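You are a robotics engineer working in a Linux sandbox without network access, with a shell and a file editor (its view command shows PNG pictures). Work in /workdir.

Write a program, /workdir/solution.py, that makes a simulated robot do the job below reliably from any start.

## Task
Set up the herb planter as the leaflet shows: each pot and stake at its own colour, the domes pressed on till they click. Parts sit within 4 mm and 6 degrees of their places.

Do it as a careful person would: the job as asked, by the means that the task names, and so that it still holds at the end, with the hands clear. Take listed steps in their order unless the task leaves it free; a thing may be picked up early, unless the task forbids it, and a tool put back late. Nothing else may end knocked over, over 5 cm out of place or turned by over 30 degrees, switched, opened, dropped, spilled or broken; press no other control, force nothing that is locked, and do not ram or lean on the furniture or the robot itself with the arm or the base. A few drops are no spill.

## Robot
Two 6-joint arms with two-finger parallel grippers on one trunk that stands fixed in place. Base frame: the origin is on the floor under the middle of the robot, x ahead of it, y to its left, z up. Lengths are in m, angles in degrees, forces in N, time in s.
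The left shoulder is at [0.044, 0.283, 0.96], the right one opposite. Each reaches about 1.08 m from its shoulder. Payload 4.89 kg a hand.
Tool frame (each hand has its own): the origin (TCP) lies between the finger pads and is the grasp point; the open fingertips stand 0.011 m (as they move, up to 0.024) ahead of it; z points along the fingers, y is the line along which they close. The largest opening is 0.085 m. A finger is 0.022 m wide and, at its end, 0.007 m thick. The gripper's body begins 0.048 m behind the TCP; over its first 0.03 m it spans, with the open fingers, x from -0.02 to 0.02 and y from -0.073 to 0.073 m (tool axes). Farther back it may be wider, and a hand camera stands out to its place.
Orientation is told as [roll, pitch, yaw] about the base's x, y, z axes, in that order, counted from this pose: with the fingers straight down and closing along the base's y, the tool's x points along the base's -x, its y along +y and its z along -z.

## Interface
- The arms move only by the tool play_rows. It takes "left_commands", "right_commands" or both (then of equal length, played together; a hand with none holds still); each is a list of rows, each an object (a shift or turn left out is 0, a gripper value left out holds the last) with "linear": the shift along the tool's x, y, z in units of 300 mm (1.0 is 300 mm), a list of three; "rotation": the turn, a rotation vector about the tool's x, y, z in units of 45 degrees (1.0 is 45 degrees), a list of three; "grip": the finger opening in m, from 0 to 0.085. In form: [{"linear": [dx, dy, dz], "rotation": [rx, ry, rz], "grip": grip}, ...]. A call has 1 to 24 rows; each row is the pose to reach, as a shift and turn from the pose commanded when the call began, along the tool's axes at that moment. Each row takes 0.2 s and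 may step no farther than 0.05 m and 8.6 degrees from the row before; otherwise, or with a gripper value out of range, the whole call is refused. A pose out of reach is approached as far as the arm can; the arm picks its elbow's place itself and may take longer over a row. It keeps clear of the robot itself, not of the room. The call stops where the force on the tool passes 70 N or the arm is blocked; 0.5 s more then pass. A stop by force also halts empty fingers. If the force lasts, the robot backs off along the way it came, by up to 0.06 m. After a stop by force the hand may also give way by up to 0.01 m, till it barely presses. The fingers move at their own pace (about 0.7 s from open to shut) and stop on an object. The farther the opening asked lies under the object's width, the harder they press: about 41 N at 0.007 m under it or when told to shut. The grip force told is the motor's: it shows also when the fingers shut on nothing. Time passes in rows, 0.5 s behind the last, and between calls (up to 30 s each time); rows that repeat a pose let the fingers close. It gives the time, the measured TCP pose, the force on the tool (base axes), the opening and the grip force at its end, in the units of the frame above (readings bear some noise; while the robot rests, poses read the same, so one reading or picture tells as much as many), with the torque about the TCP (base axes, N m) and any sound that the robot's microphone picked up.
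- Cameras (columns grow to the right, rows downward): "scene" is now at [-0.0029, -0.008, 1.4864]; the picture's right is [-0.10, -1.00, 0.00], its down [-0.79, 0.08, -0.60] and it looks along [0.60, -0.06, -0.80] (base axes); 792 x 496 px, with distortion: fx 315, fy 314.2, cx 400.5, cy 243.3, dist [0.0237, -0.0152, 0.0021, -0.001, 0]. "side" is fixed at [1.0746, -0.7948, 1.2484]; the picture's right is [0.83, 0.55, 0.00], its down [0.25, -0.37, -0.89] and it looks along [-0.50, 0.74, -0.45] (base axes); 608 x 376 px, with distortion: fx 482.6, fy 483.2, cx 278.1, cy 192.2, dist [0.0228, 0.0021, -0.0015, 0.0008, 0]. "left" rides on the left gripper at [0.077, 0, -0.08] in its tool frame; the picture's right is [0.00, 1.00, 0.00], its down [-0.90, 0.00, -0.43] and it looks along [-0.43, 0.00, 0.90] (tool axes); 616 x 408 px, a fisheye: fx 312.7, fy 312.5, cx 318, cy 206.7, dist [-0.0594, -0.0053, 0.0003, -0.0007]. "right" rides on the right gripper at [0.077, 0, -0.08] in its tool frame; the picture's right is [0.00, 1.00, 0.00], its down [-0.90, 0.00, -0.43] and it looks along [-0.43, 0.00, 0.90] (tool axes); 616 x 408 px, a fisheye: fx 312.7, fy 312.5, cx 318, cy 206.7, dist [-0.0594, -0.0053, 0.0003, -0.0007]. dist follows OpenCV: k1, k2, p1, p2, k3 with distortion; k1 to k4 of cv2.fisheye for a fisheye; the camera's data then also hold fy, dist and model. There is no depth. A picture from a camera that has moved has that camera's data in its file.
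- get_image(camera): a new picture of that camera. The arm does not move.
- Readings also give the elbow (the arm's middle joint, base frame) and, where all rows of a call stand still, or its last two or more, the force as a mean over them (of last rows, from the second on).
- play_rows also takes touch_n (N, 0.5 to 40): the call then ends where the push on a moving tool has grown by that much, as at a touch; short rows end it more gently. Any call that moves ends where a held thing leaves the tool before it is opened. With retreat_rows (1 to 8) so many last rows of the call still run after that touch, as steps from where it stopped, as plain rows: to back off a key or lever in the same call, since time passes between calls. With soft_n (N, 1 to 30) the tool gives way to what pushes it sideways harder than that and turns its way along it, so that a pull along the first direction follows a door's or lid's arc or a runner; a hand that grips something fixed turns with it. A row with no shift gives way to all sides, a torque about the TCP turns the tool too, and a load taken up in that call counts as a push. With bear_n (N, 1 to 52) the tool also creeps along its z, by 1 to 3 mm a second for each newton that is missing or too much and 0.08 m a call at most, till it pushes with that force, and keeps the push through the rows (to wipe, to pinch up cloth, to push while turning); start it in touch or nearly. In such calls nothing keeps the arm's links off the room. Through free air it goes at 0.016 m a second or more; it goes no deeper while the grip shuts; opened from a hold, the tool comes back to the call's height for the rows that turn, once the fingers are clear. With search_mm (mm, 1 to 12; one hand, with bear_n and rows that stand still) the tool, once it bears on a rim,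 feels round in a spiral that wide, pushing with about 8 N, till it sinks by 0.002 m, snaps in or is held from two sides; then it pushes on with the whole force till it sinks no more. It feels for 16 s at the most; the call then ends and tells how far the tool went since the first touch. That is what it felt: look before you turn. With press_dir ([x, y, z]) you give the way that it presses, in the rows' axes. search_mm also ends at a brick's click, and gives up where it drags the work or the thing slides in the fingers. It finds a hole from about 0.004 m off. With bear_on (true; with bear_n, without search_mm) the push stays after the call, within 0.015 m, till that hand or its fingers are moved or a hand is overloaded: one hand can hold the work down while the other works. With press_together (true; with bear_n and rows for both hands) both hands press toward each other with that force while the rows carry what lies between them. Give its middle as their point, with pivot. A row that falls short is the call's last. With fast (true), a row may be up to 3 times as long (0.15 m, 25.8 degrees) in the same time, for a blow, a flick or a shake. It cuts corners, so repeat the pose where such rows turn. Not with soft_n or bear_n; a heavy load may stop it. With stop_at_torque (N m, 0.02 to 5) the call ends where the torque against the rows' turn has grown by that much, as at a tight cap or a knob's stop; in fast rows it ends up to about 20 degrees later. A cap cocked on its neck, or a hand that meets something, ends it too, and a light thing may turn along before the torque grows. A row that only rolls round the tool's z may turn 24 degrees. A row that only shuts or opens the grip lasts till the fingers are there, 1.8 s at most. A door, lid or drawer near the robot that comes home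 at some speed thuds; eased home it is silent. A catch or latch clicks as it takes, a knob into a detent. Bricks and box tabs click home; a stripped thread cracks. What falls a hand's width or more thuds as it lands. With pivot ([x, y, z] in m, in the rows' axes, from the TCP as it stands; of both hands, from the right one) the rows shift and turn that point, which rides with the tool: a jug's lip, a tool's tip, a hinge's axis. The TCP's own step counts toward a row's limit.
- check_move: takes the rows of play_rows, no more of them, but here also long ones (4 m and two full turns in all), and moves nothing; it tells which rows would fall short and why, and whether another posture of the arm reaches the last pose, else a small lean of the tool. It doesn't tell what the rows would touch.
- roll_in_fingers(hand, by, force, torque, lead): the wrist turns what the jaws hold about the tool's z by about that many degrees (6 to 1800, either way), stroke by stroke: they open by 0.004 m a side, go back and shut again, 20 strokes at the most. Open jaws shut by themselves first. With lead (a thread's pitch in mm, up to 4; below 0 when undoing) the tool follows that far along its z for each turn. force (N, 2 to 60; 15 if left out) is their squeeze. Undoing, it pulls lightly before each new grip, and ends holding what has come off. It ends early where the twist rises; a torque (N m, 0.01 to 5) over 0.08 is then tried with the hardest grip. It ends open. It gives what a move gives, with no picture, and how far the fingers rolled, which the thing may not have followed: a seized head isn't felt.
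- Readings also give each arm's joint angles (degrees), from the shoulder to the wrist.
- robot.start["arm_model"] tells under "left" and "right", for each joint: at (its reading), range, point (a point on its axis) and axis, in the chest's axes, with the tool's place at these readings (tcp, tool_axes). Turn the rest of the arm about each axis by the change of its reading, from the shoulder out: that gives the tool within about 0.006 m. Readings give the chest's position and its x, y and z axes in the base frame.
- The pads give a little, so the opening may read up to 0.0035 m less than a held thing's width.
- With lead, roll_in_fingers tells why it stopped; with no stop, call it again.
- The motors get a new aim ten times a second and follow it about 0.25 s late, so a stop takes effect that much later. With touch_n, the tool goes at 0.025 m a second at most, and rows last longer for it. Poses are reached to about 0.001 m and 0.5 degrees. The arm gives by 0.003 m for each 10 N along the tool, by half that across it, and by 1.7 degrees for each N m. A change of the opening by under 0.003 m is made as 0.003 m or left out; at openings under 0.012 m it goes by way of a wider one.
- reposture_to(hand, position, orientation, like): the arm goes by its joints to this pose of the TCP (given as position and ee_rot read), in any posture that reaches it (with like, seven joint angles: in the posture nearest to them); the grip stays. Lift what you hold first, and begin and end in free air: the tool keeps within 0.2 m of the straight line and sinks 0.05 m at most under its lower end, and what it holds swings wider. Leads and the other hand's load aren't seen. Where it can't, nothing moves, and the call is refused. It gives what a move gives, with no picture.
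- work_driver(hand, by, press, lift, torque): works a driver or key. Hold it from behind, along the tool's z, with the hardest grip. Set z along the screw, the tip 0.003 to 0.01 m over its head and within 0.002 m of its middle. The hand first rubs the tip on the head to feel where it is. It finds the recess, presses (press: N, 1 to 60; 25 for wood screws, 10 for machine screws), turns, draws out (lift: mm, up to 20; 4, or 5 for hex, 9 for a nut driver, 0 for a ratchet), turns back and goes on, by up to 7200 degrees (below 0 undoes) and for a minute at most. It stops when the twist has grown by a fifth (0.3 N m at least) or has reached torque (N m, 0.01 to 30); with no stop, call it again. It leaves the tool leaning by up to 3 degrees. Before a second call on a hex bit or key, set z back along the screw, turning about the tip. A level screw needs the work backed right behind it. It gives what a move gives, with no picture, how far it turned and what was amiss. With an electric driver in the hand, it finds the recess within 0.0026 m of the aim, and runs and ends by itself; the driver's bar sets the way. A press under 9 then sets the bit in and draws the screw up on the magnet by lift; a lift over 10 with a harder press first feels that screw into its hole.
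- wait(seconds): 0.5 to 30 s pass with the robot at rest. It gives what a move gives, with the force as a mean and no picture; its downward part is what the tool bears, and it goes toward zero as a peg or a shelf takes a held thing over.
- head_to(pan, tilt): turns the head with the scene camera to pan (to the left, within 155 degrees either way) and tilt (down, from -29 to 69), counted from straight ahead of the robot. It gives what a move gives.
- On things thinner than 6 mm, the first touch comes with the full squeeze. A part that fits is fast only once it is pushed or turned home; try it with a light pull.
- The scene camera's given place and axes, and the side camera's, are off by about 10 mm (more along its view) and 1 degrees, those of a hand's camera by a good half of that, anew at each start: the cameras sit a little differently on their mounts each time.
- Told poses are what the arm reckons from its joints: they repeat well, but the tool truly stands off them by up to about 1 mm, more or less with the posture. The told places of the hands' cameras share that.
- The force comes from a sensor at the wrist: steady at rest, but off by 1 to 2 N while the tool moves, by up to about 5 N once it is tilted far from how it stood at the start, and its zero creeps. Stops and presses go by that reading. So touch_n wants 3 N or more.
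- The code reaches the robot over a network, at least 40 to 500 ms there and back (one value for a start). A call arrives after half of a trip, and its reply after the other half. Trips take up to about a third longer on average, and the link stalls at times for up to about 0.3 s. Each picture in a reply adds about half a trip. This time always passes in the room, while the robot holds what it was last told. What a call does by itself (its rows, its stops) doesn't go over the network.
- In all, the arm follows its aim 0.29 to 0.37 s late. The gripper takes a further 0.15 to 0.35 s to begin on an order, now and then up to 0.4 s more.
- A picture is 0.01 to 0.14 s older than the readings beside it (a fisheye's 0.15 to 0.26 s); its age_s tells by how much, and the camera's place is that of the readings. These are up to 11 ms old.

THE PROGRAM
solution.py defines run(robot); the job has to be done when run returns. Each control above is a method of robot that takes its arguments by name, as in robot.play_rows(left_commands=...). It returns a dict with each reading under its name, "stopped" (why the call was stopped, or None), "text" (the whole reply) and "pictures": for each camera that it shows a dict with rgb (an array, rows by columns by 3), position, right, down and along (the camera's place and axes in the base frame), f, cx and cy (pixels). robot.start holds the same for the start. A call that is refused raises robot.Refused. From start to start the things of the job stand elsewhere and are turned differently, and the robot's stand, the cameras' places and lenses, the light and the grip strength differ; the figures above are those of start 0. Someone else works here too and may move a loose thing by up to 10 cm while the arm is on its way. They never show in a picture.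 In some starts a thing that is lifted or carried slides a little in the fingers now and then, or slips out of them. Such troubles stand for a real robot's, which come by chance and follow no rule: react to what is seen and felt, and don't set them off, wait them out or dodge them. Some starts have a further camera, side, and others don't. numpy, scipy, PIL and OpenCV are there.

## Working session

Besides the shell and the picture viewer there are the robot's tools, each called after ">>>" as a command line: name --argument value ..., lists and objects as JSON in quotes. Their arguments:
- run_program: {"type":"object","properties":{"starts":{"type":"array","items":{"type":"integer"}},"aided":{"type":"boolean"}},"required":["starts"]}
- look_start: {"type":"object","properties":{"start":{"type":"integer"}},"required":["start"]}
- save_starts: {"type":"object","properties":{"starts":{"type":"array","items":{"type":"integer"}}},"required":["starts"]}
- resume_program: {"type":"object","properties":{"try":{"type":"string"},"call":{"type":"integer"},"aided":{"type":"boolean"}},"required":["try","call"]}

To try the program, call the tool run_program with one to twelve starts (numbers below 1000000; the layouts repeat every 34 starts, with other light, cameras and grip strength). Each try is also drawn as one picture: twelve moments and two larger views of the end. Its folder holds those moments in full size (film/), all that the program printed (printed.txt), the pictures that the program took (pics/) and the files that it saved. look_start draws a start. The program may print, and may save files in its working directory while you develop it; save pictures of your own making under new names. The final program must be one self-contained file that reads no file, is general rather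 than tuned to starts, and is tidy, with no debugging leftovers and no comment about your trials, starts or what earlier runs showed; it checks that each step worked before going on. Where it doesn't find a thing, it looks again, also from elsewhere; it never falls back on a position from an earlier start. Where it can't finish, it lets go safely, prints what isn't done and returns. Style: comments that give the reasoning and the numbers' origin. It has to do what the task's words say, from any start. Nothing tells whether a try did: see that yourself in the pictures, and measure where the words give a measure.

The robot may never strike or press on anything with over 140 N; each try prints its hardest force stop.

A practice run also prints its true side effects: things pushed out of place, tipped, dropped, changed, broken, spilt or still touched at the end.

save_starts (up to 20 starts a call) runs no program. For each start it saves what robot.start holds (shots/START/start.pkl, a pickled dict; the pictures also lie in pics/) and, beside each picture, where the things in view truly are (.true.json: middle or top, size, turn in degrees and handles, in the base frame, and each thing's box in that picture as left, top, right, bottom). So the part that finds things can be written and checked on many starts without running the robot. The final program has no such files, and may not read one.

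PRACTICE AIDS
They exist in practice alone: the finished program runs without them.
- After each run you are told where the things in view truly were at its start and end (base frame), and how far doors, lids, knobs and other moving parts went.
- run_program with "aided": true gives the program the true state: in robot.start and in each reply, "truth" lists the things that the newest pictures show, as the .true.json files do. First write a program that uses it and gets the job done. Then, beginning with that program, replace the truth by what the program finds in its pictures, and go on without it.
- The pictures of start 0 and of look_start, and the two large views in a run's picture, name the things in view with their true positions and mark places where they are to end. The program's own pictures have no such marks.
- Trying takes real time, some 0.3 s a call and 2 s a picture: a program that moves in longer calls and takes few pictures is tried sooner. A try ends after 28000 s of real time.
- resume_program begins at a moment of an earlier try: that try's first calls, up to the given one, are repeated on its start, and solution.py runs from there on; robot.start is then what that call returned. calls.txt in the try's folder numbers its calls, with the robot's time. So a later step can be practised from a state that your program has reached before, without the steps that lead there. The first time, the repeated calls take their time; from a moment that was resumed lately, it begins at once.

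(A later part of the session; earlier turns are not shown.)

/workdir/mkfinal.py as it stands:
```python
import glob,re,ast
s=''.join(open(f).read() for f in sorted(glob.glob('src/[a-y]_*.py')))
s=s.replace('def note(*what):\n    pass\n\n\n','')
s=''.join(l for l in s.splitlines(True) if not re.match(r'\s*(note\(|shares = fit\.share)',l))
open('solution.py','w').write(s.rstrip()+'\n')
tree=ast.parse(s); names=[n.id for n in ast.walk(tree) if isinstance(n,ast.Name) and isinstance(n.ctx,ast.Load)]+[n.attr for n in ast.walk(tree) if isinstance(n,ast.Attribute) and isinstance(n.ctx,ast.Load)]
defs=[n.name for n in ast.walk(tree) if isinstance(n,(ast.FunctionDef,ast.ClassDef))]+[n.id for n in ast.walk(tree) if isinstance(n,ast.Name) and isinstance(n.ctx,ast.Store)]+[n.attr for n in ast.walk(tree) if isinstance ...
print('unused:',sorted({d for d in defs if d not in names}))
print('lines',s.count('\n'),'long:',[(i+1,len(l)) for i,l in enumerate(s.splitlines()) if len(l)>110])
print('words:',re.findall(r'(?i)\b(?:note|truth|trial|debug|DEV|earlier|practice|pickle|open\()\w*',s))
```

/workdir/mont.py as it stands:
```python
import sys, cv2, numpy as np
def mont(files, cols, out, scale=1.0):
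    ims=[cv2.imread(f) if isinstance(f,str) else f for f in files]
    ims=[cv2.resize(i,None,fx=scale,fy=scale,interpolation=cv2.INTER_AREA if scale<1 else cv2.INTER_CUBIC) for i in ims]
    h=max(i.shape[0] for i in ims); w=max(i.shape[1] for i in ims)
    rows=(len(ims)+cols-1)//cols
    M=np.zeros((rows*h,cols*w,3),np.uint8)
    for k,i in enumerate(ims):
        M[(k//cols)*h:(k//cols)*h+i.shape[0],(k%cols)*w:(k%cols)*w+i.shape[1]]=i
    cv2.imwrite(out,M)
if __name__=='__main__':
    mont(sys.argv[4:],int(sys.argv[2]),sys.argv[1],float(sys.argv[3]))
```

```bash
cd /workdir; python mkfinal.py && cp solution.py old/solution_035.py && rm -rf old/src_035 && cp -r src old/src_035 && diff old/solution_034.py solution.py; python -c "import solution"
```

```text
unused: ['_', '__init__']
lines 1679 long: []
words: []
1070,1072c1070,1073
<     def look_at(self, point, distance, like=None, arms=None, slant=None):
<         """Takes a picture of a point: with the tool turned about as in like, or from the
<         direction slant, or else from above. Gives it in a list, empty if no hand gets there."""
---
>     def look_at(self, point, distance, like=None, arms=None, slant=None, taken=()):
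>         """Takes a picture of a point: with the tool turned about as in like, or from the direction
>         slant and apart from the views taken, or else from above. Gives it in a list, which is
>         empty if no hand gets there."""
1079c1080,1082
<             return 0.05 * lean + 0.02 * roll + 0.3 * angle((T @ CAMERA)[:3, 3] - point, slant)
---
>             way = (T @ CAMERA)[:3, 3] - point
>             apart = min([20] + [angle(way, view.camera[:3, 3] - point) for view in taken])
>             return 0.05 * lean + 0.02 * roll + 0.3 * angle(way, slant) - 0.5 * apart
1293,1297c1296,1301
<     def look_round(self, point, distance=270):
<         """Takes stock of a place from four sides."""
<         centre = np.r_[point[:2], self.board]
<         views = [view for yaw, lean in ((0, 28), (90, 28), (0, -28), (90, -28)) for view in
<                  self.look_at(centre, distance, slant=apply(turn(Z, yaw) @ turn(Y, lean), Z))]
---
>     def look_round(self, point, distance=270, twist=0):
>         """Takes stock of a place from four sides, and gives the pictures."""
>         centre, views = np.r_[point[:2], self.board], []
>         for yaw in range(twist, twist + 360, 90):
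>             slant = apply(turn(Z, yaw) @ turn(Y, 28), Z)
>             views += self.look_at(centre, distance, slant=slant, taken=views)
1299a1304,1313
>         return views
> 
>     def look_closer(self, part):
>         """What shows from afar has to show from near by as well. It is searched for afresh there;
>         failing that, as when the near views show it edge on, the first find has to fit them."""
>         far = part.pose
>         part.lose()
>         views = self.look_round(part.last)
>         if part.pose is None and self.free(part, far, 3) and self.measure(part, views, far, 0.5).share > SURE:
>             part.pose = far
1302c1316
<         """Looks for a part round where it was last, then all over the table."""
---
>         """Looks for a part round where it was last, from new sides each time, then all over."""
1304c1318
<             self.look_round(part.last)
---
>             self.look_round(part.last, twist=20 * part.tries)
1311,1313c1325
<             place = part.centre
<             part.lose()
<             self.look_round(place)  # what shows from afar has to show from near by as well
---
>             self.look_closer(part)
1576c1588
<             part.clicked, view = arm.heard_snap, arm.look()
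---
>             part.clicked, felt, view = arm.heard_snap, part.pose, arm.look()
1579a1592,1593
>                 if part.pose is None:
>                     part.pose = felt  # the hands keep clear of it till more pictures show it gone
1624,1625c1638
<                     part.lose()
<                     self.look_round(part.last)
---
>                     self.look_closer(part)
```

>>> run_program --starts '[145,147,148,149,150,151,152,153,154,155,156,157]'

```text
start 145: the program ran to its end; ended at 852 s after 452 calls; force stops 0; side effects: none; picture: runs/035_start145/film.png
truly, at the start (base frame, m): pot deck middle [0.595, 0.218, 0.773], turned 0.0 degrees; basil seedling pot middle [0.369, 0.308, 0.786], turned -66.0 degrees; basil stake middle [0.335, 0.481, 0.779], turned 0.0 degrees; dill seedling pot middle [0.279, 0.213, 0.786], turned 114.0 degrees; dill stake middle [0.335, 0.385, 0.779], turned 0.0 degrees; thyme seedling pot middle [0.269, 0.305, 0.786], turned -123.0 degrees; thyme stake middle [0.335, 0.529, 0.779], turned 0.0 degrees; cress seedling pot middle [0.369, 0.181, 0.786], turned -4.0 degrees; cress stake middle [0.335, 0.433, 0.779], turned 0.0 degrees; water gauge middle [0.817, 0.4, 0.795], turned 0.0 degrees; lamp mast middle [0.89, 0.45, 0.766], turned 0.0 degrees; grow lamp middle [0.608, 0.51, 0.768], turned -178.0 degrees; clear dome middle [0.817, 0.3, 0.774], turned 0.0 degrees; clear dome middle [0.962, 0.165, 0.769], turned 59.0 degrees; clear dome middle [0.9, 0.3, 0.774], turned 0.0 degrees; clear dome middle [0.83, 0.222, 0.774], turned 107.0 degrees
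truly, at the end (base frame, m): pot deck middle [0.595, 0.35, 0.821], turned 0.0 degrees; basil seedling pot middle [0.487, 0.357, 0.816], turned -68.0 degrees; basil stake middle [0.487, 0.317, 0.815], turned 0.0 degrees; dill seedling pot middle [0.55, 0.358, 0.816], turned 143.0 degrees; dill stake middle [0.55, 0.317, 0.815], turned 0.0 degrees; thyme seedling pot middle [0.64, 0.358, 0.816], turned -134.0 degrees; thyme stake middle [0.641, 0.317, 0.815], turned 0.0 degrees; cress seedling pot middle [0.703, 0.358, 0.816], turned 14.0 degrees; cress stake middle [0.704, 0.317, 0.815], turned 0.0 degrees; water gauge middle [0.737, 0.322, 0.806], turned -22.0 degrees; lamp mast middle [0.595, 0.412, 0.881], turned -180.0 degrees; grow lamp middle [0.595, 0.379, 0.967], turned 0.0 degrees; clear dome middle [0.55, 0.358, 0.845], turned 0.0 degrees; clear dome middle [0.64, 0.358, 0.845], turned 96.0 degrees; clear dome middle [0.703, 0.358, 0.845], turned 2.0 degrees; clear dome middle [0.487, 0.357, 0.845], turned 115.0 degrees
the part slipped out of the fingers
The planter is set up.

start 147: the program ran to its end; ended at 926 s after 443 calls; force stops 0; side effects: none; picture: runs/035_start147/film.png
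truly, at the start (base frame, m): pot deck middle [0.61, -0.09, 0.773], turned -45.0 degrees; basil seedling pot middle [0.511, 0.125, 0.786], turned -45.0 degrees; basil stake middle [0.612, 0.28, 0.779], turned -45.0 degrees; dill seedling pot middle [0.369, 0.124, 0.786], turned -157.0 degrees; dill stake middle [0.544, 0.212, 0.779], turned -45.0 degrees; thyme seedling pot middle [0.479, 0.194, 0.786], turned -51.0 degrees; thyme stake middle [0.646, 0.314, 0.779], turned -45.0 degrees; cress seedling pot middle [0.448, 0.062, 0.786], turned -45.0 degrees; cress stake middle [0.578, 0.246, 0.779], turned -45.0 degrees; water gauge middle [0.896, -0.118, 0.795], turned -45.0 degrees; lamp mast middle [0.983, -0.134, 0.766], turned -45.0 degrees; grow lamp middle [0.805, 0.129, 0.768], turned 141.0 degrees; clear dome middle [0.825, -0.189, 0.774], turned -45.0 degrees; clear dome middle [0.782, -0.36, 0.772], turned -8.0 degrees; clear dome middle [0.909, -0.267, 0.774], turned 40.0 degrees; clear dome middle [0.762, -0.252, 0.774], turned -45.0 degrees
truly, at the end (base frame, m): pot deck middle [0.705, 0.004, 0.821], turned -45.0 degrees; basil seedling pot middle [0.634, 0.086, 0.816], turned -50.0 degrees; basil stake middle [0.605, 0.057, 0.815], turned -45.0 degrees; dill seedling pot middle [0.679, 0.041, 0.816], turned 137.0 degrees; dill stake middle [0.65, 0.012, 0.815], turned -45.0 degrees; thyme seedling pot middle [0.743, -0.023, 0.816], turned -115.0 degrees; thyme stake middle [0.714, -0.052, 0.815], turned -45.0 degrees; cress seedling pot middle [0.787, -0.067, 0.816], turned -90.0 degrees; cress stake middle [0.758, -0.096, 0.815], turned -45.0 degrees; water gauge middle [0.784, -0.116, 0.806], turned 69.0 degrees; lamp mast middle [0.748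, 0.048, 0.881], turned 135.0 degrees; grow lamp middle [0.724, 0.024, 0.967], turned -45.0 degrees; clear dome middle [0.743, -0.023, 0.845], turned -38.0 degrees; clear dome middle [0.634, 0.086, 0.845], turned 9.0 degrees; clear dome middle [0.679, 0.041, 0.845], turned 35.0 degrees; clear dome middle [0.787, -0.067, 0.845], turned -59.0 degrees
the part slipped out of the fingers
The planter is set up.

start 148: the program ran to its end; ended at 730 s after 383 calls; force stops 0; side effects: none; picture: runs/035_start148/film.png
truly, at the start (base frame, m): pot deck middle [0.575, -0.125, 0.773], turned -45.0 degrees; basil seedling pot middle [0.484, 0.117, 0.786], turned -155.0 degrees; basil stake middle [0.577, 0.245, 0.779], turned -45.0 degrees; dill seedling pot middle [0.342, 0.064, 0.786], turned 74.0 degrees; dill stake middle [0.509, 0.177, 0.779], turned -45.0 degrees; thyme seedling pot middle [0.447, 0.197, 0.786], turned -127.0 degrees; thyme stake middle [0.611, 0.279, 0.779], turned -45.0 degrees; cress seedling pot middle [0.401, 0.005, 0.786], turned -131.0 degrees; cress stake middle [0.543, 0.211, 0.779], turned -45.0 degrees; water gauge middle [0.861, -0.153, 0.795], turned -45.0 degrees; lamp mast middle [0.948, -0.17, 0.766], turned -45.0 degrees; grow lamp middle [0.779, 0.079, 0.768], turned -45.0 degrees; clear dome middle [0.79, -0.224, 0.774], turned -45.0 degrees; clear dome middle [0.812, -0.421, 0.763], turned 28.0 degrees; clear dome middle [0.849, -0.283, 0.774], turned -45.0 degrees; clear dome middle [0.779, -0.314, 0.774], turned -116.0 degrees
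truly, at the end (base frame, m): pot deck middle [0.669, -0.031, 0.821], turned -45.0 degrees; basil seedling pot middle [0.598, 0.051, 0.816], turned -162.0 degrees; basil stake middle [0.569, 0.022, 0.815], turned -45.0 degrees; dill seedling pot middle [0.644, 0.006, 0.816], turned 10.0 degrees; dill stake middle [0.614, -0.022, 0.815], turned -45.0 degrees; thyme seedling pot middle [0.707, -0.057, 0.816], turned 170.0 degrees; thyme stake middle [0.678, -0.086, 0.815], turned -45.0 degrees; cress seedling pot middle [0.752, -0.102, 0.816], turned -166.0 degrees; cress stake middle [0.723, -0.131, 0.815], turned -45.0 degrees; water gauge middle [0.75, -0.151, 0.806], turned -29.0 degrees; lamp mast middle [0.713, 0.012, 0.881], turned 135.0 degrees; grow lamp middle [0.689, -0.011, 0.967], turned -45.0 degrees; clear dome middle [0.644, 0.006, 0.845], turned -50.0 degrees; clear dome middle [0.598, 0.051, 0.845], turned 54.0 degrees; clear dome middle [0.707, -0.057, 0.845], turned -48.0 degrees; clear dome middle [0.752, -0.102, 0.845], turned -130.0 degrees
The planter is set up.

start 149: the program ran to its end; ended at 766 s after 399 calls; force stops 0; side effects: none; picture: runs/035_start149/film.png
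truly, at the start (base frame, m): pot deck middle [0.595, 0.268, 0.773], turned 0.0 degrees; basil seedling pot middle [0.361, 0.315, 0.786], turned -118.0 degrees; basil stake middle [0.335, 0.531, 0.779], turned 0.0 degrees; dill seedling pot middle [0.269, 0.281, 0.786], turned -22.0 degrees; dill stake middle [0.335, 0.435, 0.779], turned 0.0 degrees; thyme seedling pot middle [0.269, 0.412, 0.786], turned 104.0 degrees; thyme stake middle [0.335, 0.579, 0.779], turned 0.0 degrees; cress seedling pot middle [0.375, 0.23, 0.786], turned -131.0 degrees; cress stake middle [0.335, 0.483, 0.779], turned 0.0 degrees; water gauge middle [0.817, 0.45, 0.795], turned 0.0 degrees; lamp mast middle [0.89, 0.5, 0.766], turned 0.0 degrees; grow lamp middle [0.595, 0.556, 0.768], turned 0.0 degrees; clear dome middle [0.817, 0.35, 0.774], turned 0.0 degrees; clear dome middle [0.957, 0.266, 0.769], turned -101.0 degrees; clear dome middle [0.91, 0.358, 0.774], turned 91.0 degrees; clear dome middle [0.83, 0.219, 0.774], turned 173.0 degrees
truly, at the end (base frame, m): pot deck middle [0.596, 0.401, 0.821], turned 0.0 degrees; basil seedling pot middle [0.489, 0.408, 0.816], turned -108.0 degrees; basil stake middle [0.488, 0.368, 0.815], turned 0.0 degrees; dill seedling pot middle [0.552, 0.409, 0.816], turned 8.0 degrees; dill stake middle [0.551, 0.368, 0.815], turned 0.0 degrees; thyme seedling pot middle [0.642, 0.409, 0.816], turned 134.0 degrees; thyme stake middle [0.641, 0.368, 0.815], turned 0.0 degrees; cress seedling pot middle [0.705, 0.409, 0.816], turned -112.0 degrees; cress stake middle [0.704, 0.367, 0.815], turned 0.0 degrees; water gauge middle [0.738, 0.372, 0.806], turned -21.0 degrees; lamp mast middle [0.595, 0.462, 0.881], turned -180.0 degrees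; grow lamp middle [0.595, 0.429, 0.967], turned 0.0 degrees; clear dome middle [0.552, 0.409, 0.845], turned 1.0 degrees; clear dome middle [0.705, 0.409, 0.845], turned -91.0 degrees; clear dome middle [0.642, 0.409, 0.845], turned 120.0 degrees; clear dome middle [0.489, 0.408, 0.845], turned -166.0 degrees
The planter is set up.

start 150: the program ran to its end; ended at 846 s after 420 calls; force stops 0; side effects: none; picture: runs/035_start150/film.png
truly, at the start (base frame, m): pot deck middle [0.575, -0.125, 0.773], turned -45.0 degrees; basil seedling pot middle [0.462, 0.096, 0.786], turned 38.0 degrees; basil stake middle [0.577, 0.245, 0.779], turned -45.0 degrees; dill seedling pot middle [0.354, 0.085, 0.786], turned -45.0 degrees; dill stake middle [0.509, 0.177, 0.779], turned -45.0 degrees; thyme seedling pot middle [0.417, 0.148, 0.786], turned -45.0 degrees; thyme stake middle [0.611, 0.278, 0.779], turned -45.0 degrees; cress seedling pot middle [0.412, 0.026, 0.786], turned -45.0 degrees; cress stake middle [0.543, 0.211, 0.779], turned -45.0 degrees; water gauge middle [0.861, -0.154, 0.795], turned -45.0 degrees; lamp mast middle [0.947, -0.17, 0.766], turned -45.0 degrees; grow lamp middle [0.752, 0.127, 0.768], turned -43.0 degrees; clear dome middle [0.782, -0.232, 0.774], turned 23.0 degrees; clear dome middle [0.843, -0.41, 0.763], turned -1.0 degrees; clear dome middle [0.804, -0.329, 0.774], turned -60.0 degrees; clear dome middle [0.694, -0.312, 0.774], turned 97.0 degrees
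truly, at the end (base frame, m): pot deck middle [0.668, -0.032, 0.821], turned -45.0 degrees; basil seedling pot middle [0.598, 0.051, 0.816], turned 72.0 degrees; basil stake middle [0.569, 0.022, 0.815], turned -45.0 degrees; dill seedling pot middle [0.642, 0.006, 0.816], turned -111.0 degrees; dill stake middle [0.613, -0.024, 0.815], turned -45.0 degrees; thyme seedling pot middle [0.707, -0.058, 0.816], turned -111.0 degrees; thyme stake middle [0.677, -0.087, 0.815], turned -45.0 degrees; cress seedling pot middle [0.751, -0.104, 0.816], turned -80.0 degrees; cress stake middle [0.722, -0.132, 0.815], turned -45.0 degrees; water gauge middle [0.749, -0.152, 0.806], turned 41.0 degrees; lamp mast middle [0.712, 0.012, 0.881], turned 135.0 degrees; grow lamp middle [0.689, -0.011, 0.967], turned -45.0 degrees; clear dome middle [0.642, 0.006, 0.845], turned 29.0 degrees; clear dome middle [0.707, -0.058, 0.845], turned 4.0 degrees; clear dome middle [0.751, -0.104, 0.845], turned -65.0 degrees; clear dome middle [0.598, 0.051, 0.845], turned 172.0 degrees
The planter is set up.

start 151: the program ran to its end; ended at 888 s after 457 calls; force stops 0; side effects: none; picture: runs/035_start151/film.png
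truly, at the start (base frame, m): pot deck middle [0.575, -0.125, 0.773], turned -45.0 degrees; basil seedling pot middle [0.497, 0.111, 0.786], turned 44.0 degrees; basil stake middle [0.577, 0.245, 0.779], turned -45.0 degrees; dill seedling pot middle [0.337, 0.047, 0.786], turned 39.0 degrees; dill stake middle [0.509, 0.177, 0.779], turned -45.0 degrees; thyme seedling pot middle [0.396, 0.154, 0.786], turned -72.0 degrees; thyme stake middle [0.611, 0.278, 0.779], turned -45.0 degrees; cress seedling pot middle [0.412, 0.026, 0.786], turned -45.0 degrees; cress stake middle [0.543, 0.211, 0.779], turned -45.0 degrees; water gauge middle [0.861, -0.154, 0.795], turned -45.0 degrees; lamp mast middle [0.947, -0.17, 0.766], turned -45.0 degrees; grow lamp middle [0.779, 0.079, 0.768], turned -45.0 degrees; clear dome middle [0.79, -0.224, 0.774], turned -45.0 degrees; clear dome middle [0.767, -0.408, 0.77], turned -48.0 degrees; clear dome middle [0.848, -0.283, 0.774], turned -45.0 degrees; clear dome middle [0.706, -0.316, 0.774], turned 162.0 degrees
truly, at the end (base frame, m): pot deck middle [0.669, -0.032, 0.821], turned -45.0 degrees; basil seedling pot middle [0.598, 0.05, 0.816], turned 40.0 degrees; basil stake middle [0.57, 0.021, 0.815], turned -45.0 degrees; dill seedling pot middle [0.643, 0.006, 0.816], turned -16.0 degrees; dill stake middle [0.615, -0.023, 0.815], turned -45.0 degrees; thyme seedling pot middle [0.707, -0.058, 0.816], turned -137.0 degrees; thyme stake middle [0.678, -0.087, 0.815], turned -45.0 degrees; cress seedling pot middle [0.752, -0.102, 0.816], turned -79.0 degrees; cress stake middle [0.723, -0.132, 0.815], turned -44.0 degrees; water gauge middle [0.75, -0.152, 0.806], turned -28.0 degrees; lamp mast middle [0.712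, 0.012, 0.881], turned 135.0 degrees; grow lamp middle [0.689, -0.011, 0.967], turned -45.0 degrees; clear dome middle [0.643, 0.006, 0.845], turned -41.0 degrees; clear dome middle [0.598, 0.05, 0.845], turned -15.0 degrees; clear dome middle [0.752, -0.102, 0.845], turned -52.0 degrees; clear dome middle [0.707, -0.058, 0.845], turned 160.0 degrees
the deck doesn't seem to be home
The planter is set up.

start 152: the program ran to its end; ended at 824 s after 415 calls; force stops 0; side effects: none; picture: runs/035_start152/film.png
truly, at the start (base frame, m): pot deck middle [0.575, -0.125, 0.773], turned -45.0 degrees; basil seedling pot middle [0.475, 0.059, 0.786], turned -140.0 degrees; basil stake middle [0.577, 0.245, 0.779], turned -45.0 degrees; dill seedling pot middle [0.354, 0.085, 0.786], turned -45.0 degrees; dill stake middle [0.509, 0.177, 0.779], turned -45.0 degrees; thyme seedling pot middle [0.417, 0.148, 0.786], turned -45.0 degrees; thyme stake middle [0.611, 0.278, 0.779], turned -45.0 degrees; cress seedling pot middle [0.412, 0.026, 0.786], turned -45.0 degrees; cress stake middle [0.543, 0.211, 0.779], turned -45.0 degrees; water gauge middle [0.861, -0.154, 0.795], turned -45.0 degrees; lamp mast middle [0.947, -0.17, 0.766], turned -45.0 degrees; grow lamp middle [0.779, 0.079, 0.768], turned -45.0 degrees; clear dome middle [0.79, -0.224, 0.774], turned -45.0 degrees; clear dome middle [0.739, -0.398, 0.77], turned 55.0 degrees; clear dome middle [0.863, -0.293, 0.774], turned 125.0 degrees; clear dome middle [0.726, -0.288, 0.774], turned -45.0 degrees
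truly, at the end (base frame, m): pot deck middle [0.669, -0.032, 0.821], turned -45.0 degrees; basil seedling pot middle [0.599, 0.05, 0.816], turned -135.0 degrees; basil stake middle [0.57, 0.022, 0.815], turned -45.0 degrees; dill seedling pot middle [0.643, 0.006, 0.816], turned -110.0 degrees; dill stake middle [0.613, -0.023, 0.815], turned -45.0 degrees; thyme seedling pot middle [0.707, -0.058, 0.816], turned -110.0 degrees; thyme stake middle [0.677, -0.087, 0.815], turned -45.0 degrees; cress seedling pot middle [0.751, -0.102, 0.816], turned -91.0 degrees; cress stake middle [0.722, -0.131, 0.815], turned -45.0 degrees; water gauge middle [0.748, -0.151, 0.806], turned 71.0 degrees; lamp mast middle [0.713, 0.012, 0.881], turned 135.0 degrees; grow lamp middle [0.689, -0.012, 0.967], turned -45.0 degrees; clear dome middle [0.707, -0.058, 0.845], turned -40.0 degrees; clear dome middle [0.599, 0.05, 0.845], turned 111.0 degrees; clear dome middle [0.643, 0.006, 0.845], turned 111.0 degrees; clear dome middle [0.751, -0.102, 0.845], turned -71.0 degrees
the dome for the red pot isn't where it was seen
The planter is set up.

start 153: the program ran to its end; ended at 871 s after 395 calls; force stops 0; side effects: none; picture: runs/035_start153/film.png
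truly, at the start (base frame, m): pot deck middle [0.61, -0.09, 0.773], turned -45.0 degrees; basil seedling pot middle [0.523, 0.133, 0.786], turned 38.0 degrees; basil stake middle [0.612, 0.28, 0.779], turned -45.0 degrees; dill seedling pot middle [0.389, 0.12, 0.786], turned -45.0 degrees; dill stake middle [0.545, 0.212, 0.779], turned -45.0 degrees; thyme seedling pot middle [0.453, 0.184, 0.786], turned -45.0 degrees; thyme stake middle [0.646, 0.314, 0.779], turned -45.0 degrees; cress seedling pot middle [0.448, 0.061, 0.786], turned -45.0 degrees; cress stake middle [0.578, 0.246, 0.779], turned -45.0 degrees; water gauge middle [0.896, -0.118, 0.795], turned -45.0 degrees; lamp mast middle [0.983, -0.135, 0.766], turned -45.0 degrees; grow lamp middle [0.814, 0.114, 0.768], turned -45.0 degrees; clear dome middle [0.808, -0.19, 0.774], turned -2.0 degrees; clear dome middle [0.86, -0.351, 0.769], turned -136.0 degrees; clear dome middle [0.866, -0.257, 0.774], turned 120.0 degrees; clear dome middle [0.747, -0.248, 0.774], turned 163.0 degrees
truly, at the end (base frame, m): pot deck middle [0.705, 0.003, 0.821], turned -45.0 degrees; basil seedling pot middle [0.634, 0.086, 0.816], turned 33.0 degrees; basil stake middle [0.605, 0.057, 0.815], turned -45.0 degrees; dill seedling pot middle [0.679, 0.041, 0.816], turned -110.0 degrees; dill stake middle [0.649, 0.012, 0.815], turned -45.0 degrees; thyme seedling pot middle [0.742, -0.023, 0.816], turned -111.0 degrees; thyme stake middle [0.713, -0.052, 0.815], turned -45.0 degrees; cress seedling pot middle [0.787, -0.067, 0.816], turned -80.0 degrees; cress stake middle [0.758, -0.097, 0.815], turned -45.0 degrees; water gauge middle [0.785, -0.116, 0.806], turned 71.0 degrees; lamp mast middle [0.748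, 0.048, 0.881], turned 135.0 degrees; grow lamp middle [0.724, 0.024, 0.967], turned -45.0 degrees; clear dome middle [0.787, -0.067, 0.845], turned 4.0 degrees; clear dome middle [0.634, 0.086, 0.845], turned -81.0 degrees; clear dome middle [0.742, -0.023, 0.845], turned 114.0 degrees; clear dome middle [0.679, 0.041, 0.845], turned 157.0 degrees
The planter is set up.

start 154: the program ran to its end; ended at 864 s after 418 calls; force stops 0; side effects: none; picture: runs/035_start154/film.png
truly, at the start (base frame, m): pot deck middle [0.539, -0.161, 0.773], turned -45.0 degrees; basil seedling pot middle [0.441, 0.054, 0.786], turned -45.0 degrees; basil stake middle [0.542, 0.209, 0.779], turned -45.0 degrees; dill seedling pot middle [0.306, 0.032, 0.786], turned -115.0 degrees; dill stake middle [0.474, 0.141, 0.779], turned -45.0 degrees; thyme seedling pot middle [0.373, 0.126, 0.786], turned -34.0 degrees; thyme stake middle [0.576, 0.243, 0.779], turned -45.0 degrees; cress seedling pot middle [0.357, -0.036, 0.786], turned 132.0 degrees; cress stake middle [0.508, 0.175, 0.779], turned -45.0 degrees; water gauge middle [0.825, -0.189, 0.795], turned -45.0 degrees; lamp mast middle [0.912, -0.205, 0.766], turned -45.0 degrees; grow lamp middle [0.744, 0.043, 0.768], turned -45.0 degrees; clear dome middle [0.754, -0.26, 0.774], turned -45.0 degrees; clear dome middle [0.713, -0.439, 0.77], turned 139.0 degrees; clear dome middle [0.792, -0.345, 0.774], turned -175.0 degrees; clear dome middle [0.691, -0.323, 0.774], turned -45.0 degrees
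truly, at the end (base frame, m): pot deck middle [0.634, -0.067, 0.821], turned -45.0 degrees; basil seedling pot middle [0.564, 0.015, 0.816], turned -60.0 degrees; basil stake middle [0.534, -0.013, 0.815], turned -45.0 degrees; dill seedling pot middle [0.608, -0.029, 0.816], turned 178.0 degrees; dill stake middle [0.579, -0.058, 0.815], turned -45.0 degrees; thyme seedling pot middle [0.672, -0.093, 0.816], turned -99.0 degrees; thyme stake middle [0.642, -0.122, 0.815], turned -45.0 degrees; cress seedling pot middle [0.716, -0.138, 0.816], turned 96.0 degrees; cress stake middle [0.687, -0.167, 0.815], turned -45.0 degrees; water gauge middle [0.714, -0.187, 0.806], turned -70.0 degrees; lamp mast middle [0.677, -0.023, 0.881], turned 135.0 degrees; grow lamp middle [0.654, -0.047, 0.967], turned -45.0 degrees; clear dome middle [0.672, -0.093, 0.845], turned -38.0 degrees; clear dome middle [0.564, 0.015, 0.845], turned 174.0 degrees; clear dome middle [0.608, -0.029, 0.845], turned 172.0 degrees; clear dome middle [0.716, -0.138, 0.845], turned -60.0 degrees
The planter is set up.

start 155: the program ran to its end; ended at 809 s after 397 calls; force stops 0; side effects: none; picture: runs/035_start155/film.png
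truly, at the start (base frame, m): pot deck middle [0.575, -0.125, 0.773], turned -45.0 degrees; basil seedling pot middle [0.476, 0.09, 0.786], turned -45.0 degrees; basil stake middle [0.577, 0.245, 0.779], turned -45.0 degrees; dill seedling pot middle [0.343, 0.076, 0.786], turned -132.0 degrees; dill stake middle [0.509, 0.177, 0.779], turned -45.0 degrees; thyme seedling pot middle [0.438, 0.177, 0.786], turned 163.0 degrees; thyme stake middle [0.611, 0.279, 0.779], turned -45.0 degrees; cress seedling pot middle [0.412, 0.035, 0.786], turned 130.0 degrees; cress stake middle [0.543, 0.211, 0.779], turned -45.0 degrees; water gauge middle [0.861, -0.153, 0.795], turned -45.0 degrees; lamp mast middle [0.948, -0.17, 0.766], turned -45.0 degrees; grow lamp middle [0.779, 0.079, 0.768], turned -45.0 degrees; clear dome middle [0.79, -0.224, 0.774], turned -45.0 degrees; clear dome middle [0.796, -0.43, 0.763], turned -118.0 degrees; clear dome middle [0.86, -0.318, 0.774], turned 15.0 degrees; clear dome middle [0.687, -0.341, 0.771], turned -19.0 degrees
truly, at the end (base frame, m): pot deck middle [0.668, -0.031, 0.821], turned -45.0 degrees; basil seedling pot middle [0.598, 0.052, 0.816], turned -50.0 degrees; basil stake middle [0.569, 0.023, 0.815], turned -45.0 degrees; dill seedling pot middle [0.643, 0.007, 0.816], turned 160.0 degrees; dill stake middle [0.613, -0.022, 0.815], turned -45.0 degrees; thyme seedling pot middle [0.706, -0.057, 0.816], turned 98.0 degrees; thyme stake middle [0.677, -0.086, 0.815], turned -44.0 degrees; cress seedling pot middle [0.751, -0.102, 0.816], turned 95.0 degrees; cress stake middle [0.722, -0.131, 0.815], turned -45.0 degrees; water gauge middle [0.748, -0.15, 0.806], turned 69.0 degrees; lamp mast middle [0.713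, 0.012, 0.881], turned 135.0 degrees; grow lamp middle [0.689, -0.011, 0.967], turned -45.0 degrees; clear dome middle [0.706, -0.057, 0.845], turned -39.0 degrees; clear dome middle [0.643, 0.007, 0.845], turned -125.0 degrees; clear dome middle [0.751, -0.102, 0.845], turned 6.0 degrees; clear dome middle [0.598, 0.052, 0.845], turned 69.0 degrees
The planter is set up.

start 156: the program ran to its end; ended at 776 s after 391 calls; force stops 0; side effects: none; picture: runs/035_start156/film.png
truly, at the start (base frame, m): pot deck middle [0.575, -0.125, 0.773], turned -45.0 degrees; basil seedling pot middle [0.482, 0.113, 0.786], turned -118.0 degrees; basil stake middle [0.577, 0.245, 0.779], turned -45.0 degrees; dill seedling pot middle [0.354, 0.085, 0.786], turned -45.0 degrees; dill stake middle [0.509, 0.177, 0.779], turned -45.0 degrees; thyme seedling pot middle [0.426, 0.19, 0.786], turned -90.0 degrees; thyme stake middle [0.611, 0.278, 0.779], turned -45.0 degrees; cress seedling pot middle [0.389, 0.003, 0.786], turned 65.0 degrees; cress stake middle [0.543, 0.211, 0.779], turned -45.0 degrees; water gauge middle [0.861, -0.154, 0.795], turned -45.0 degrees; lamp mast middle [0.947, -0.17, 0.766], turned -45.0 degrees; grow lamp middle [0.779, 0.079, 0.768], turned -45.0 degrees; clear dome middle [0.753, -0.268, 0.774], turned -70.0 degrees; clear dome middle [0.83, -0.393, 0.763], turned -110.0 degrees; clear dome middle [0.848, -0.283, 0.774], turned -45.0 degrees; clear dome middle [0.723, -0.345, 0.774], turned 44.0 degrees
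truly, at the end (base frame, m): pot deck middle [0.669, -0.032, 0.821], turned -45.0 degrees; basil seedling pot middle [0.598, 0.05, 0.816], turned -134.0 degrees; basil stake middle [0.569, 0.022, 0.815], turned -45.0 degrees; dill seedling pot middle [0.643, 0.005, 0.816], turned -109.0 degrees; dill stake middle [0.614, -0.023, 0.815], turned -45.0 degrees; thyme seedling pot middle [0.706, -0.058, 0.816], turned -156.0 degrees; thyme stake middle [0.678, -0.087, 0.815], turned -45.0 degrees; cress seedling pot middle [0.752, -0.103, 0.816], turned 31.0 degrees; cress stake middle [0.722, -0.132, 0.815], turned -45.0 degrees; water gauge middle [0.749, -0.151, 0.806], turned 71.0 degrees; lamp mast middle [0.713, 0.012, 0.881], turned 135.0 degrees; grow lamp middle [0.689, -0.012, 0.967], turned -45.0 degrees; clear dome middle [0.752, -0.103, 0.845], turned -85.0 degrees; clear dome middle [0.643, 0.005, 0.845], turned -106.0 degrees; clear dome middle [0.706, -0.058, 0.845], turned -51.0 degrees; clear dome middle [0.598, 0.05, 0.845], turned 59.0 degrees
The planter is set up.

start 157: the program ran to its end; ended at 801 s after 427 calls; force stops 0; side effects: none; picture: runs/035_start157/film.png
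truly, at the start (base frame, m): pot deck middle [0.575, -0.125, 0.773], turned -45.0 degrees; basil seedling pot middle [0.476, 0.09, 0.786], turned -45.0 degrees; basil stake middle [0.577, 0.245, 0.779], turned -45.0 degrees; dill seedling pot middle [0.354, 0.085, 0.786], turned -45.0 degrees; dill stake middle [0.509, 0.177, 0.779], turned -45.0 degrees; thyme seedling pot middle [0.417, 0.148, 0.786], turned -45.0 degrees; thyme stake middle [0.611, 0.278, 0.779], turned -45.0 degrees; cress seedling pot middle [0.412, 0.026, 0.786], turned -45.0 degrees; cress stake middle [0.543, 0.211, 0.779], turned -45.0 degrees; water gauge middle [0.861, -0.154, 0.795], turned -45.0 degrees; lamp mast middle [0.947, -0.17, 0.766], turned -45.0 degrees; grow lamp middle [0.779, 0.079, 0.768], turned -45.0 degrees; clear dome middle [0.79, -0.224, 0.774], turned -45.0 degrees; clear dome middle [0.776, -0.419, 0.769], turned 28.0 degrees; clear dome middle [0.867, -0.311, 0.774], turned -25.0 degrees; clear dome middle [0.711, -0.301, 0.774], turned 28.0 degrees
truly, at the end (base frame, m): pot deck middle [0.668, -0.031, 0.821], turned -45.0 degrees; basil seedling pot middle [0.598, 0.05, 0.816], turned -50.0 degrees; basil stake middle [0.569, 0.022, 0.815], turned -45.0 degrees; dill seedling pot middle [0.642, 0.007, 0.816], turned -114.0 degrees; dill stake middle [0.614, -0.023, 0.815], turned -45.0 degrees; thyme seedling pot middle [0.707, -0.058, 0.816], turned -110.0 degrees; thyme stake middle [0.677, -0.087, 0.815], turned -45.0 degrees; cress seedling pot middle [0.751, -0.102, 0.816], turned -80.0 degrees; cress stake middle [0.721, -0.131, 0.815], turned -46.0 degrees; water gauge middle [0.748, -0.151, 0.806], turned 70.0 degrees; lamp mast middle [0.713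, 0.012, 0.881], turned 135.0 degrees; grow lamp middle [0.689, -0.012, 0.967], turned -45.0 degrees; clear dome middle [0.707, -0.058, 0.845], turned -43.0 degrees; clear dome middle [0.598, 0.05, 0.845], turned 63.0 degrees; clear dome middle [0.751, -0.102, 0.845], turned -40.0 degrees; clear dome middle [0.642, 0.007, 0.845], turned 13.0 degrees
The planter is set up.
```

```bash
cd /workdir; cmp solution.py old/solution_035.py && echo "solution.py is the tested file"; grep -n -i "start [0-9]\|trial\|earlier\|debug\|truth\|open(\|pickle\|imwrite" solution.py; grep -n "print(" solution.py; for s in 145 147 151; do ls runs/035_start$s/pics/*.png | sed 's/.*\///; s/.png//' | tail -n +28 | tr '\n' ' '; echo; done
```

```text
solution.py is the tested file
1659:                print(trouble)
1674:        print(trouble)
1679:    print("Not done: " + ", ".join(left) if left else "The planter is set up.")
107_left 110_left 114_left 122_left 127_left 139_left 148_left 152_left 160_left 168_left 171_left 179_left 185_left 188_left 196_left 204_left 207_left 219_left 222_left 226_left 229_left 233_left 240_left 246_left 249_left 256_left 262_left 270_left 278_left 283_left 293_left 296_left 303_left 309_left 317_left 325_left 330_left 338_left 346_left 352_left 357_left 360_left 368_left 372_left 381_left 384_left 392_left 396_left 401_left 404_left 412_left 416_left 421_left 424_left 432_left 437_left 441_left 449_left 457_left 462_left 465_left 469_left 478_left 484_left 487_left 493_left 496_left 499_left 
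105_right 109_right 113_right 121_right 127_right 130_right 138_right 146_right 149_right 157_right 163_right 166_right 174_right 183_right 186_right 194_right 199_right 203_right 212_right 218_right 227_right 235_right 240_right 249_right 256_right 261_right 270_right 278_right 285_right 293_right 301_right 307_right 310_right 318_right 324_right 331_right 335_left 342_left 347_left 352_left 355_left 363_left 367_left 375_left 380_right 388_right 393_right 399_right 407_right 415_right 420_left 424_left 429_left 440_left 443_left 447_left 451_left 457_left 462_left 466_left 474_left 479_left 485_left 488_left 491_left 494_left 
102_right 106_right 110_right 118_right 123_right 134_right 145_right 156_right 163_right 168_right 171_right 176_right 179_right 182_right 190_right 196_right 199_right 207_right 212_right 215_right 223_right 231_right 234_right 242_right 247_right 250_right 258_right 264_right 268_right 276_right 282_right 290_right 298_right 303_right 313_right 320_right 325_right 334_right 341_right 347_right 355_right 363_right 367_right 372_right 375_right 383_right 389_right 394_right 397_right 405_right 410_right 413_right 420_right 428_right 432_right 439_right 445_right 449_right 457_right 465_right 470_left 473_left 477_left 485_left 492_left 496_left 499_left 502_left 505_left 
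```

View /workdir/runs/035_start147/film.png

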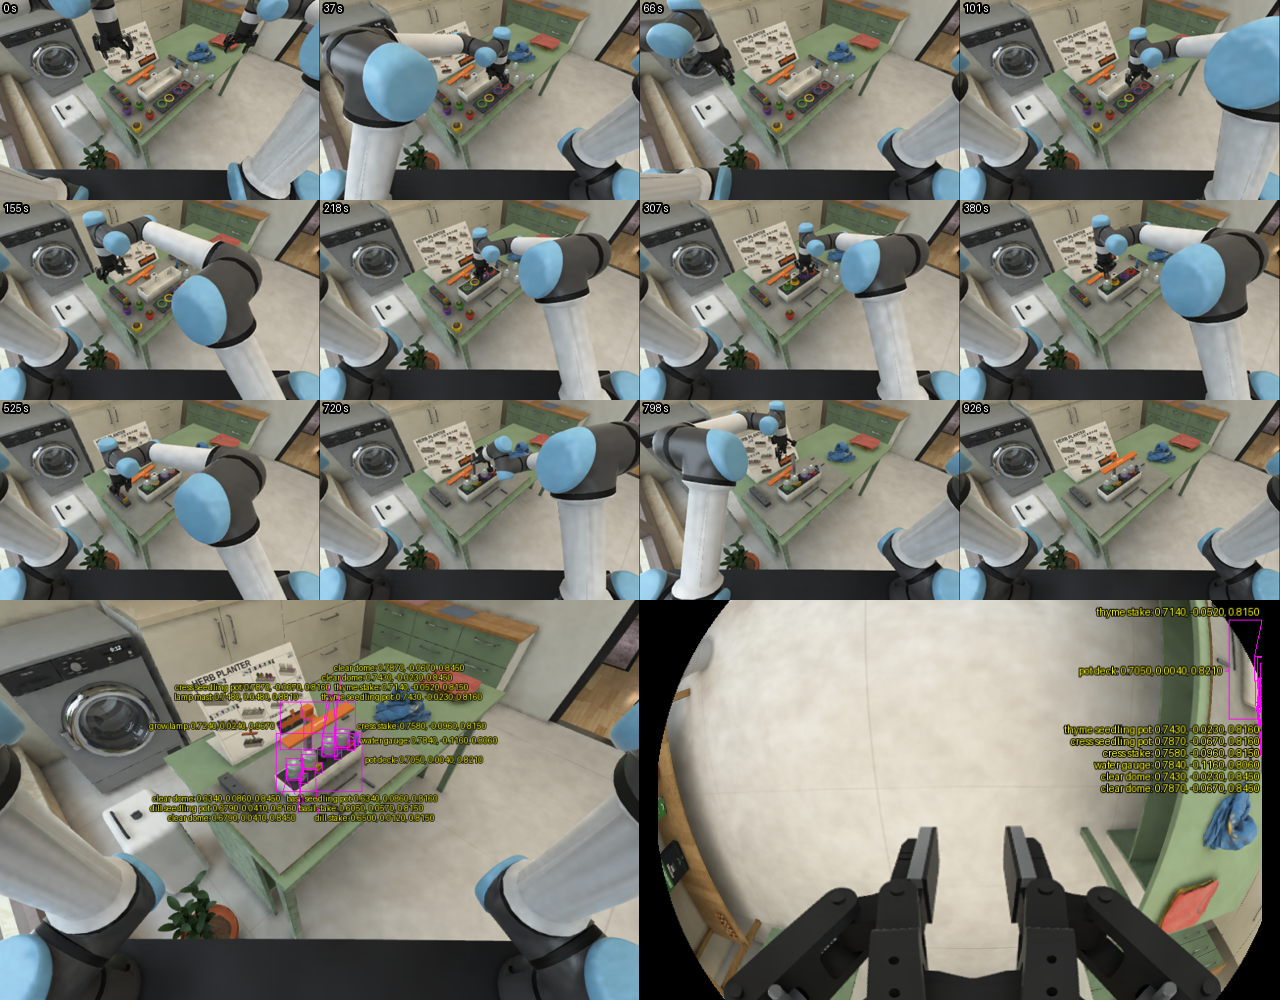

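```bash
cd /workdir; f(){ for n in "${@:2}"; do ls runs/035_start$1/pics/${n}_*.png; done; }; python mont.py v/a.png 4 0.62 $(f 145 207 219 226 233) $(f 147 429 440 447 494) $(f 151 156 163 168 179) $(f 157 $(ls runs/035_start157/pics/*.png | sed 's/.*\///; s/_.*//' | tail -4))
```

```text
(no output)
```

View /workdir/v/a.png

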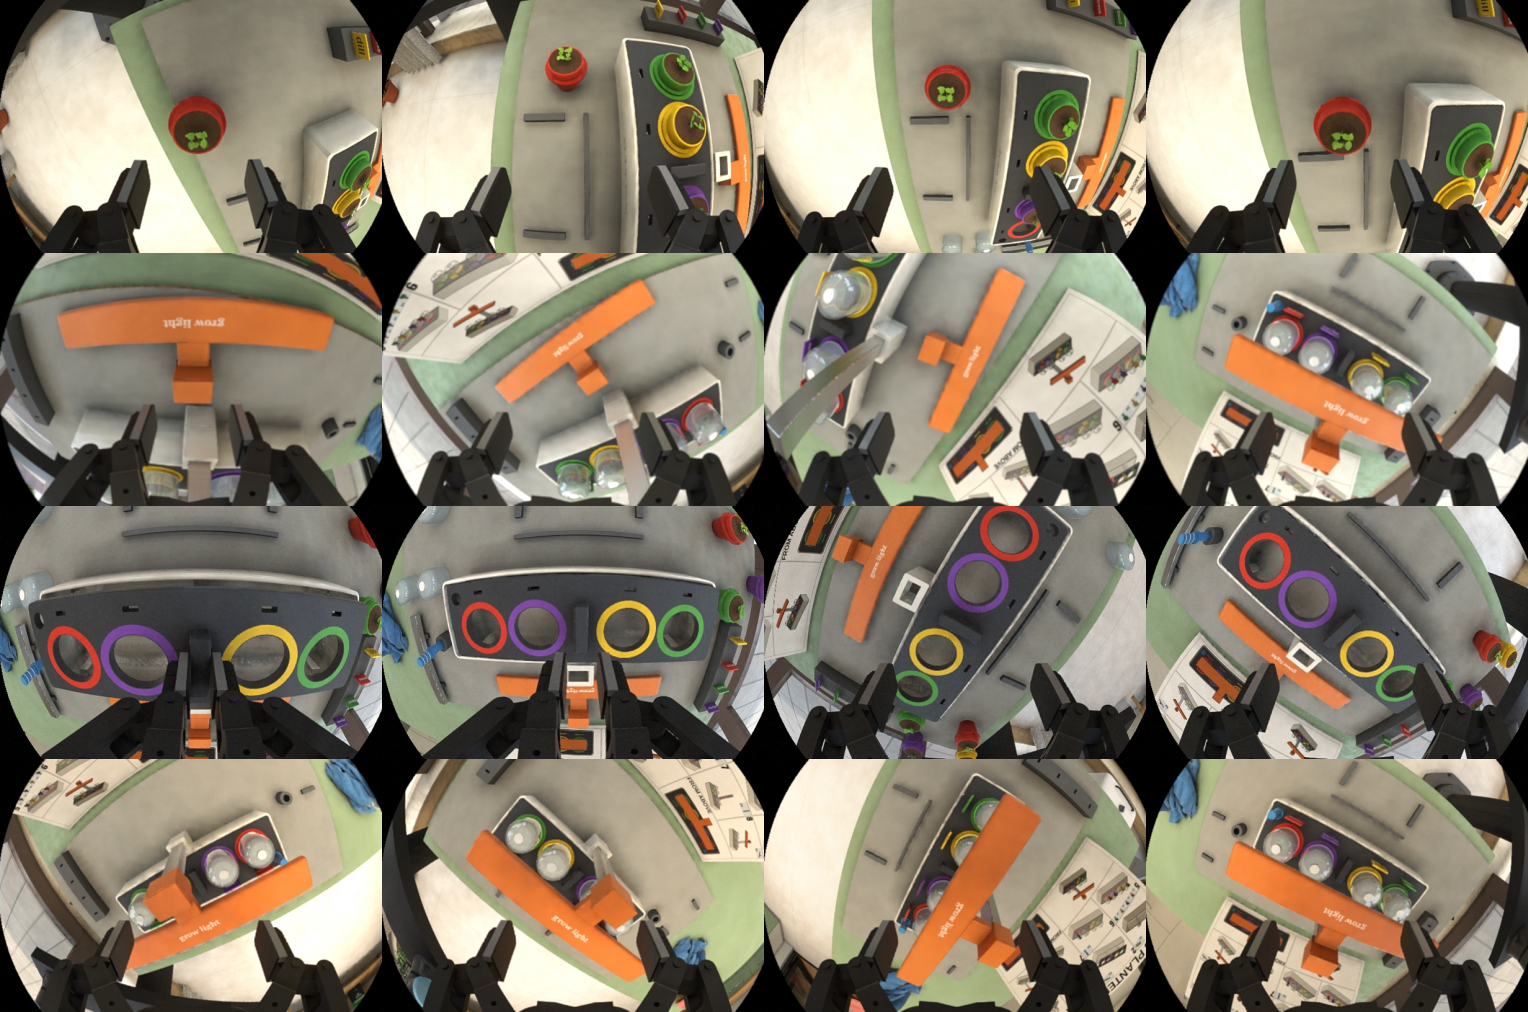

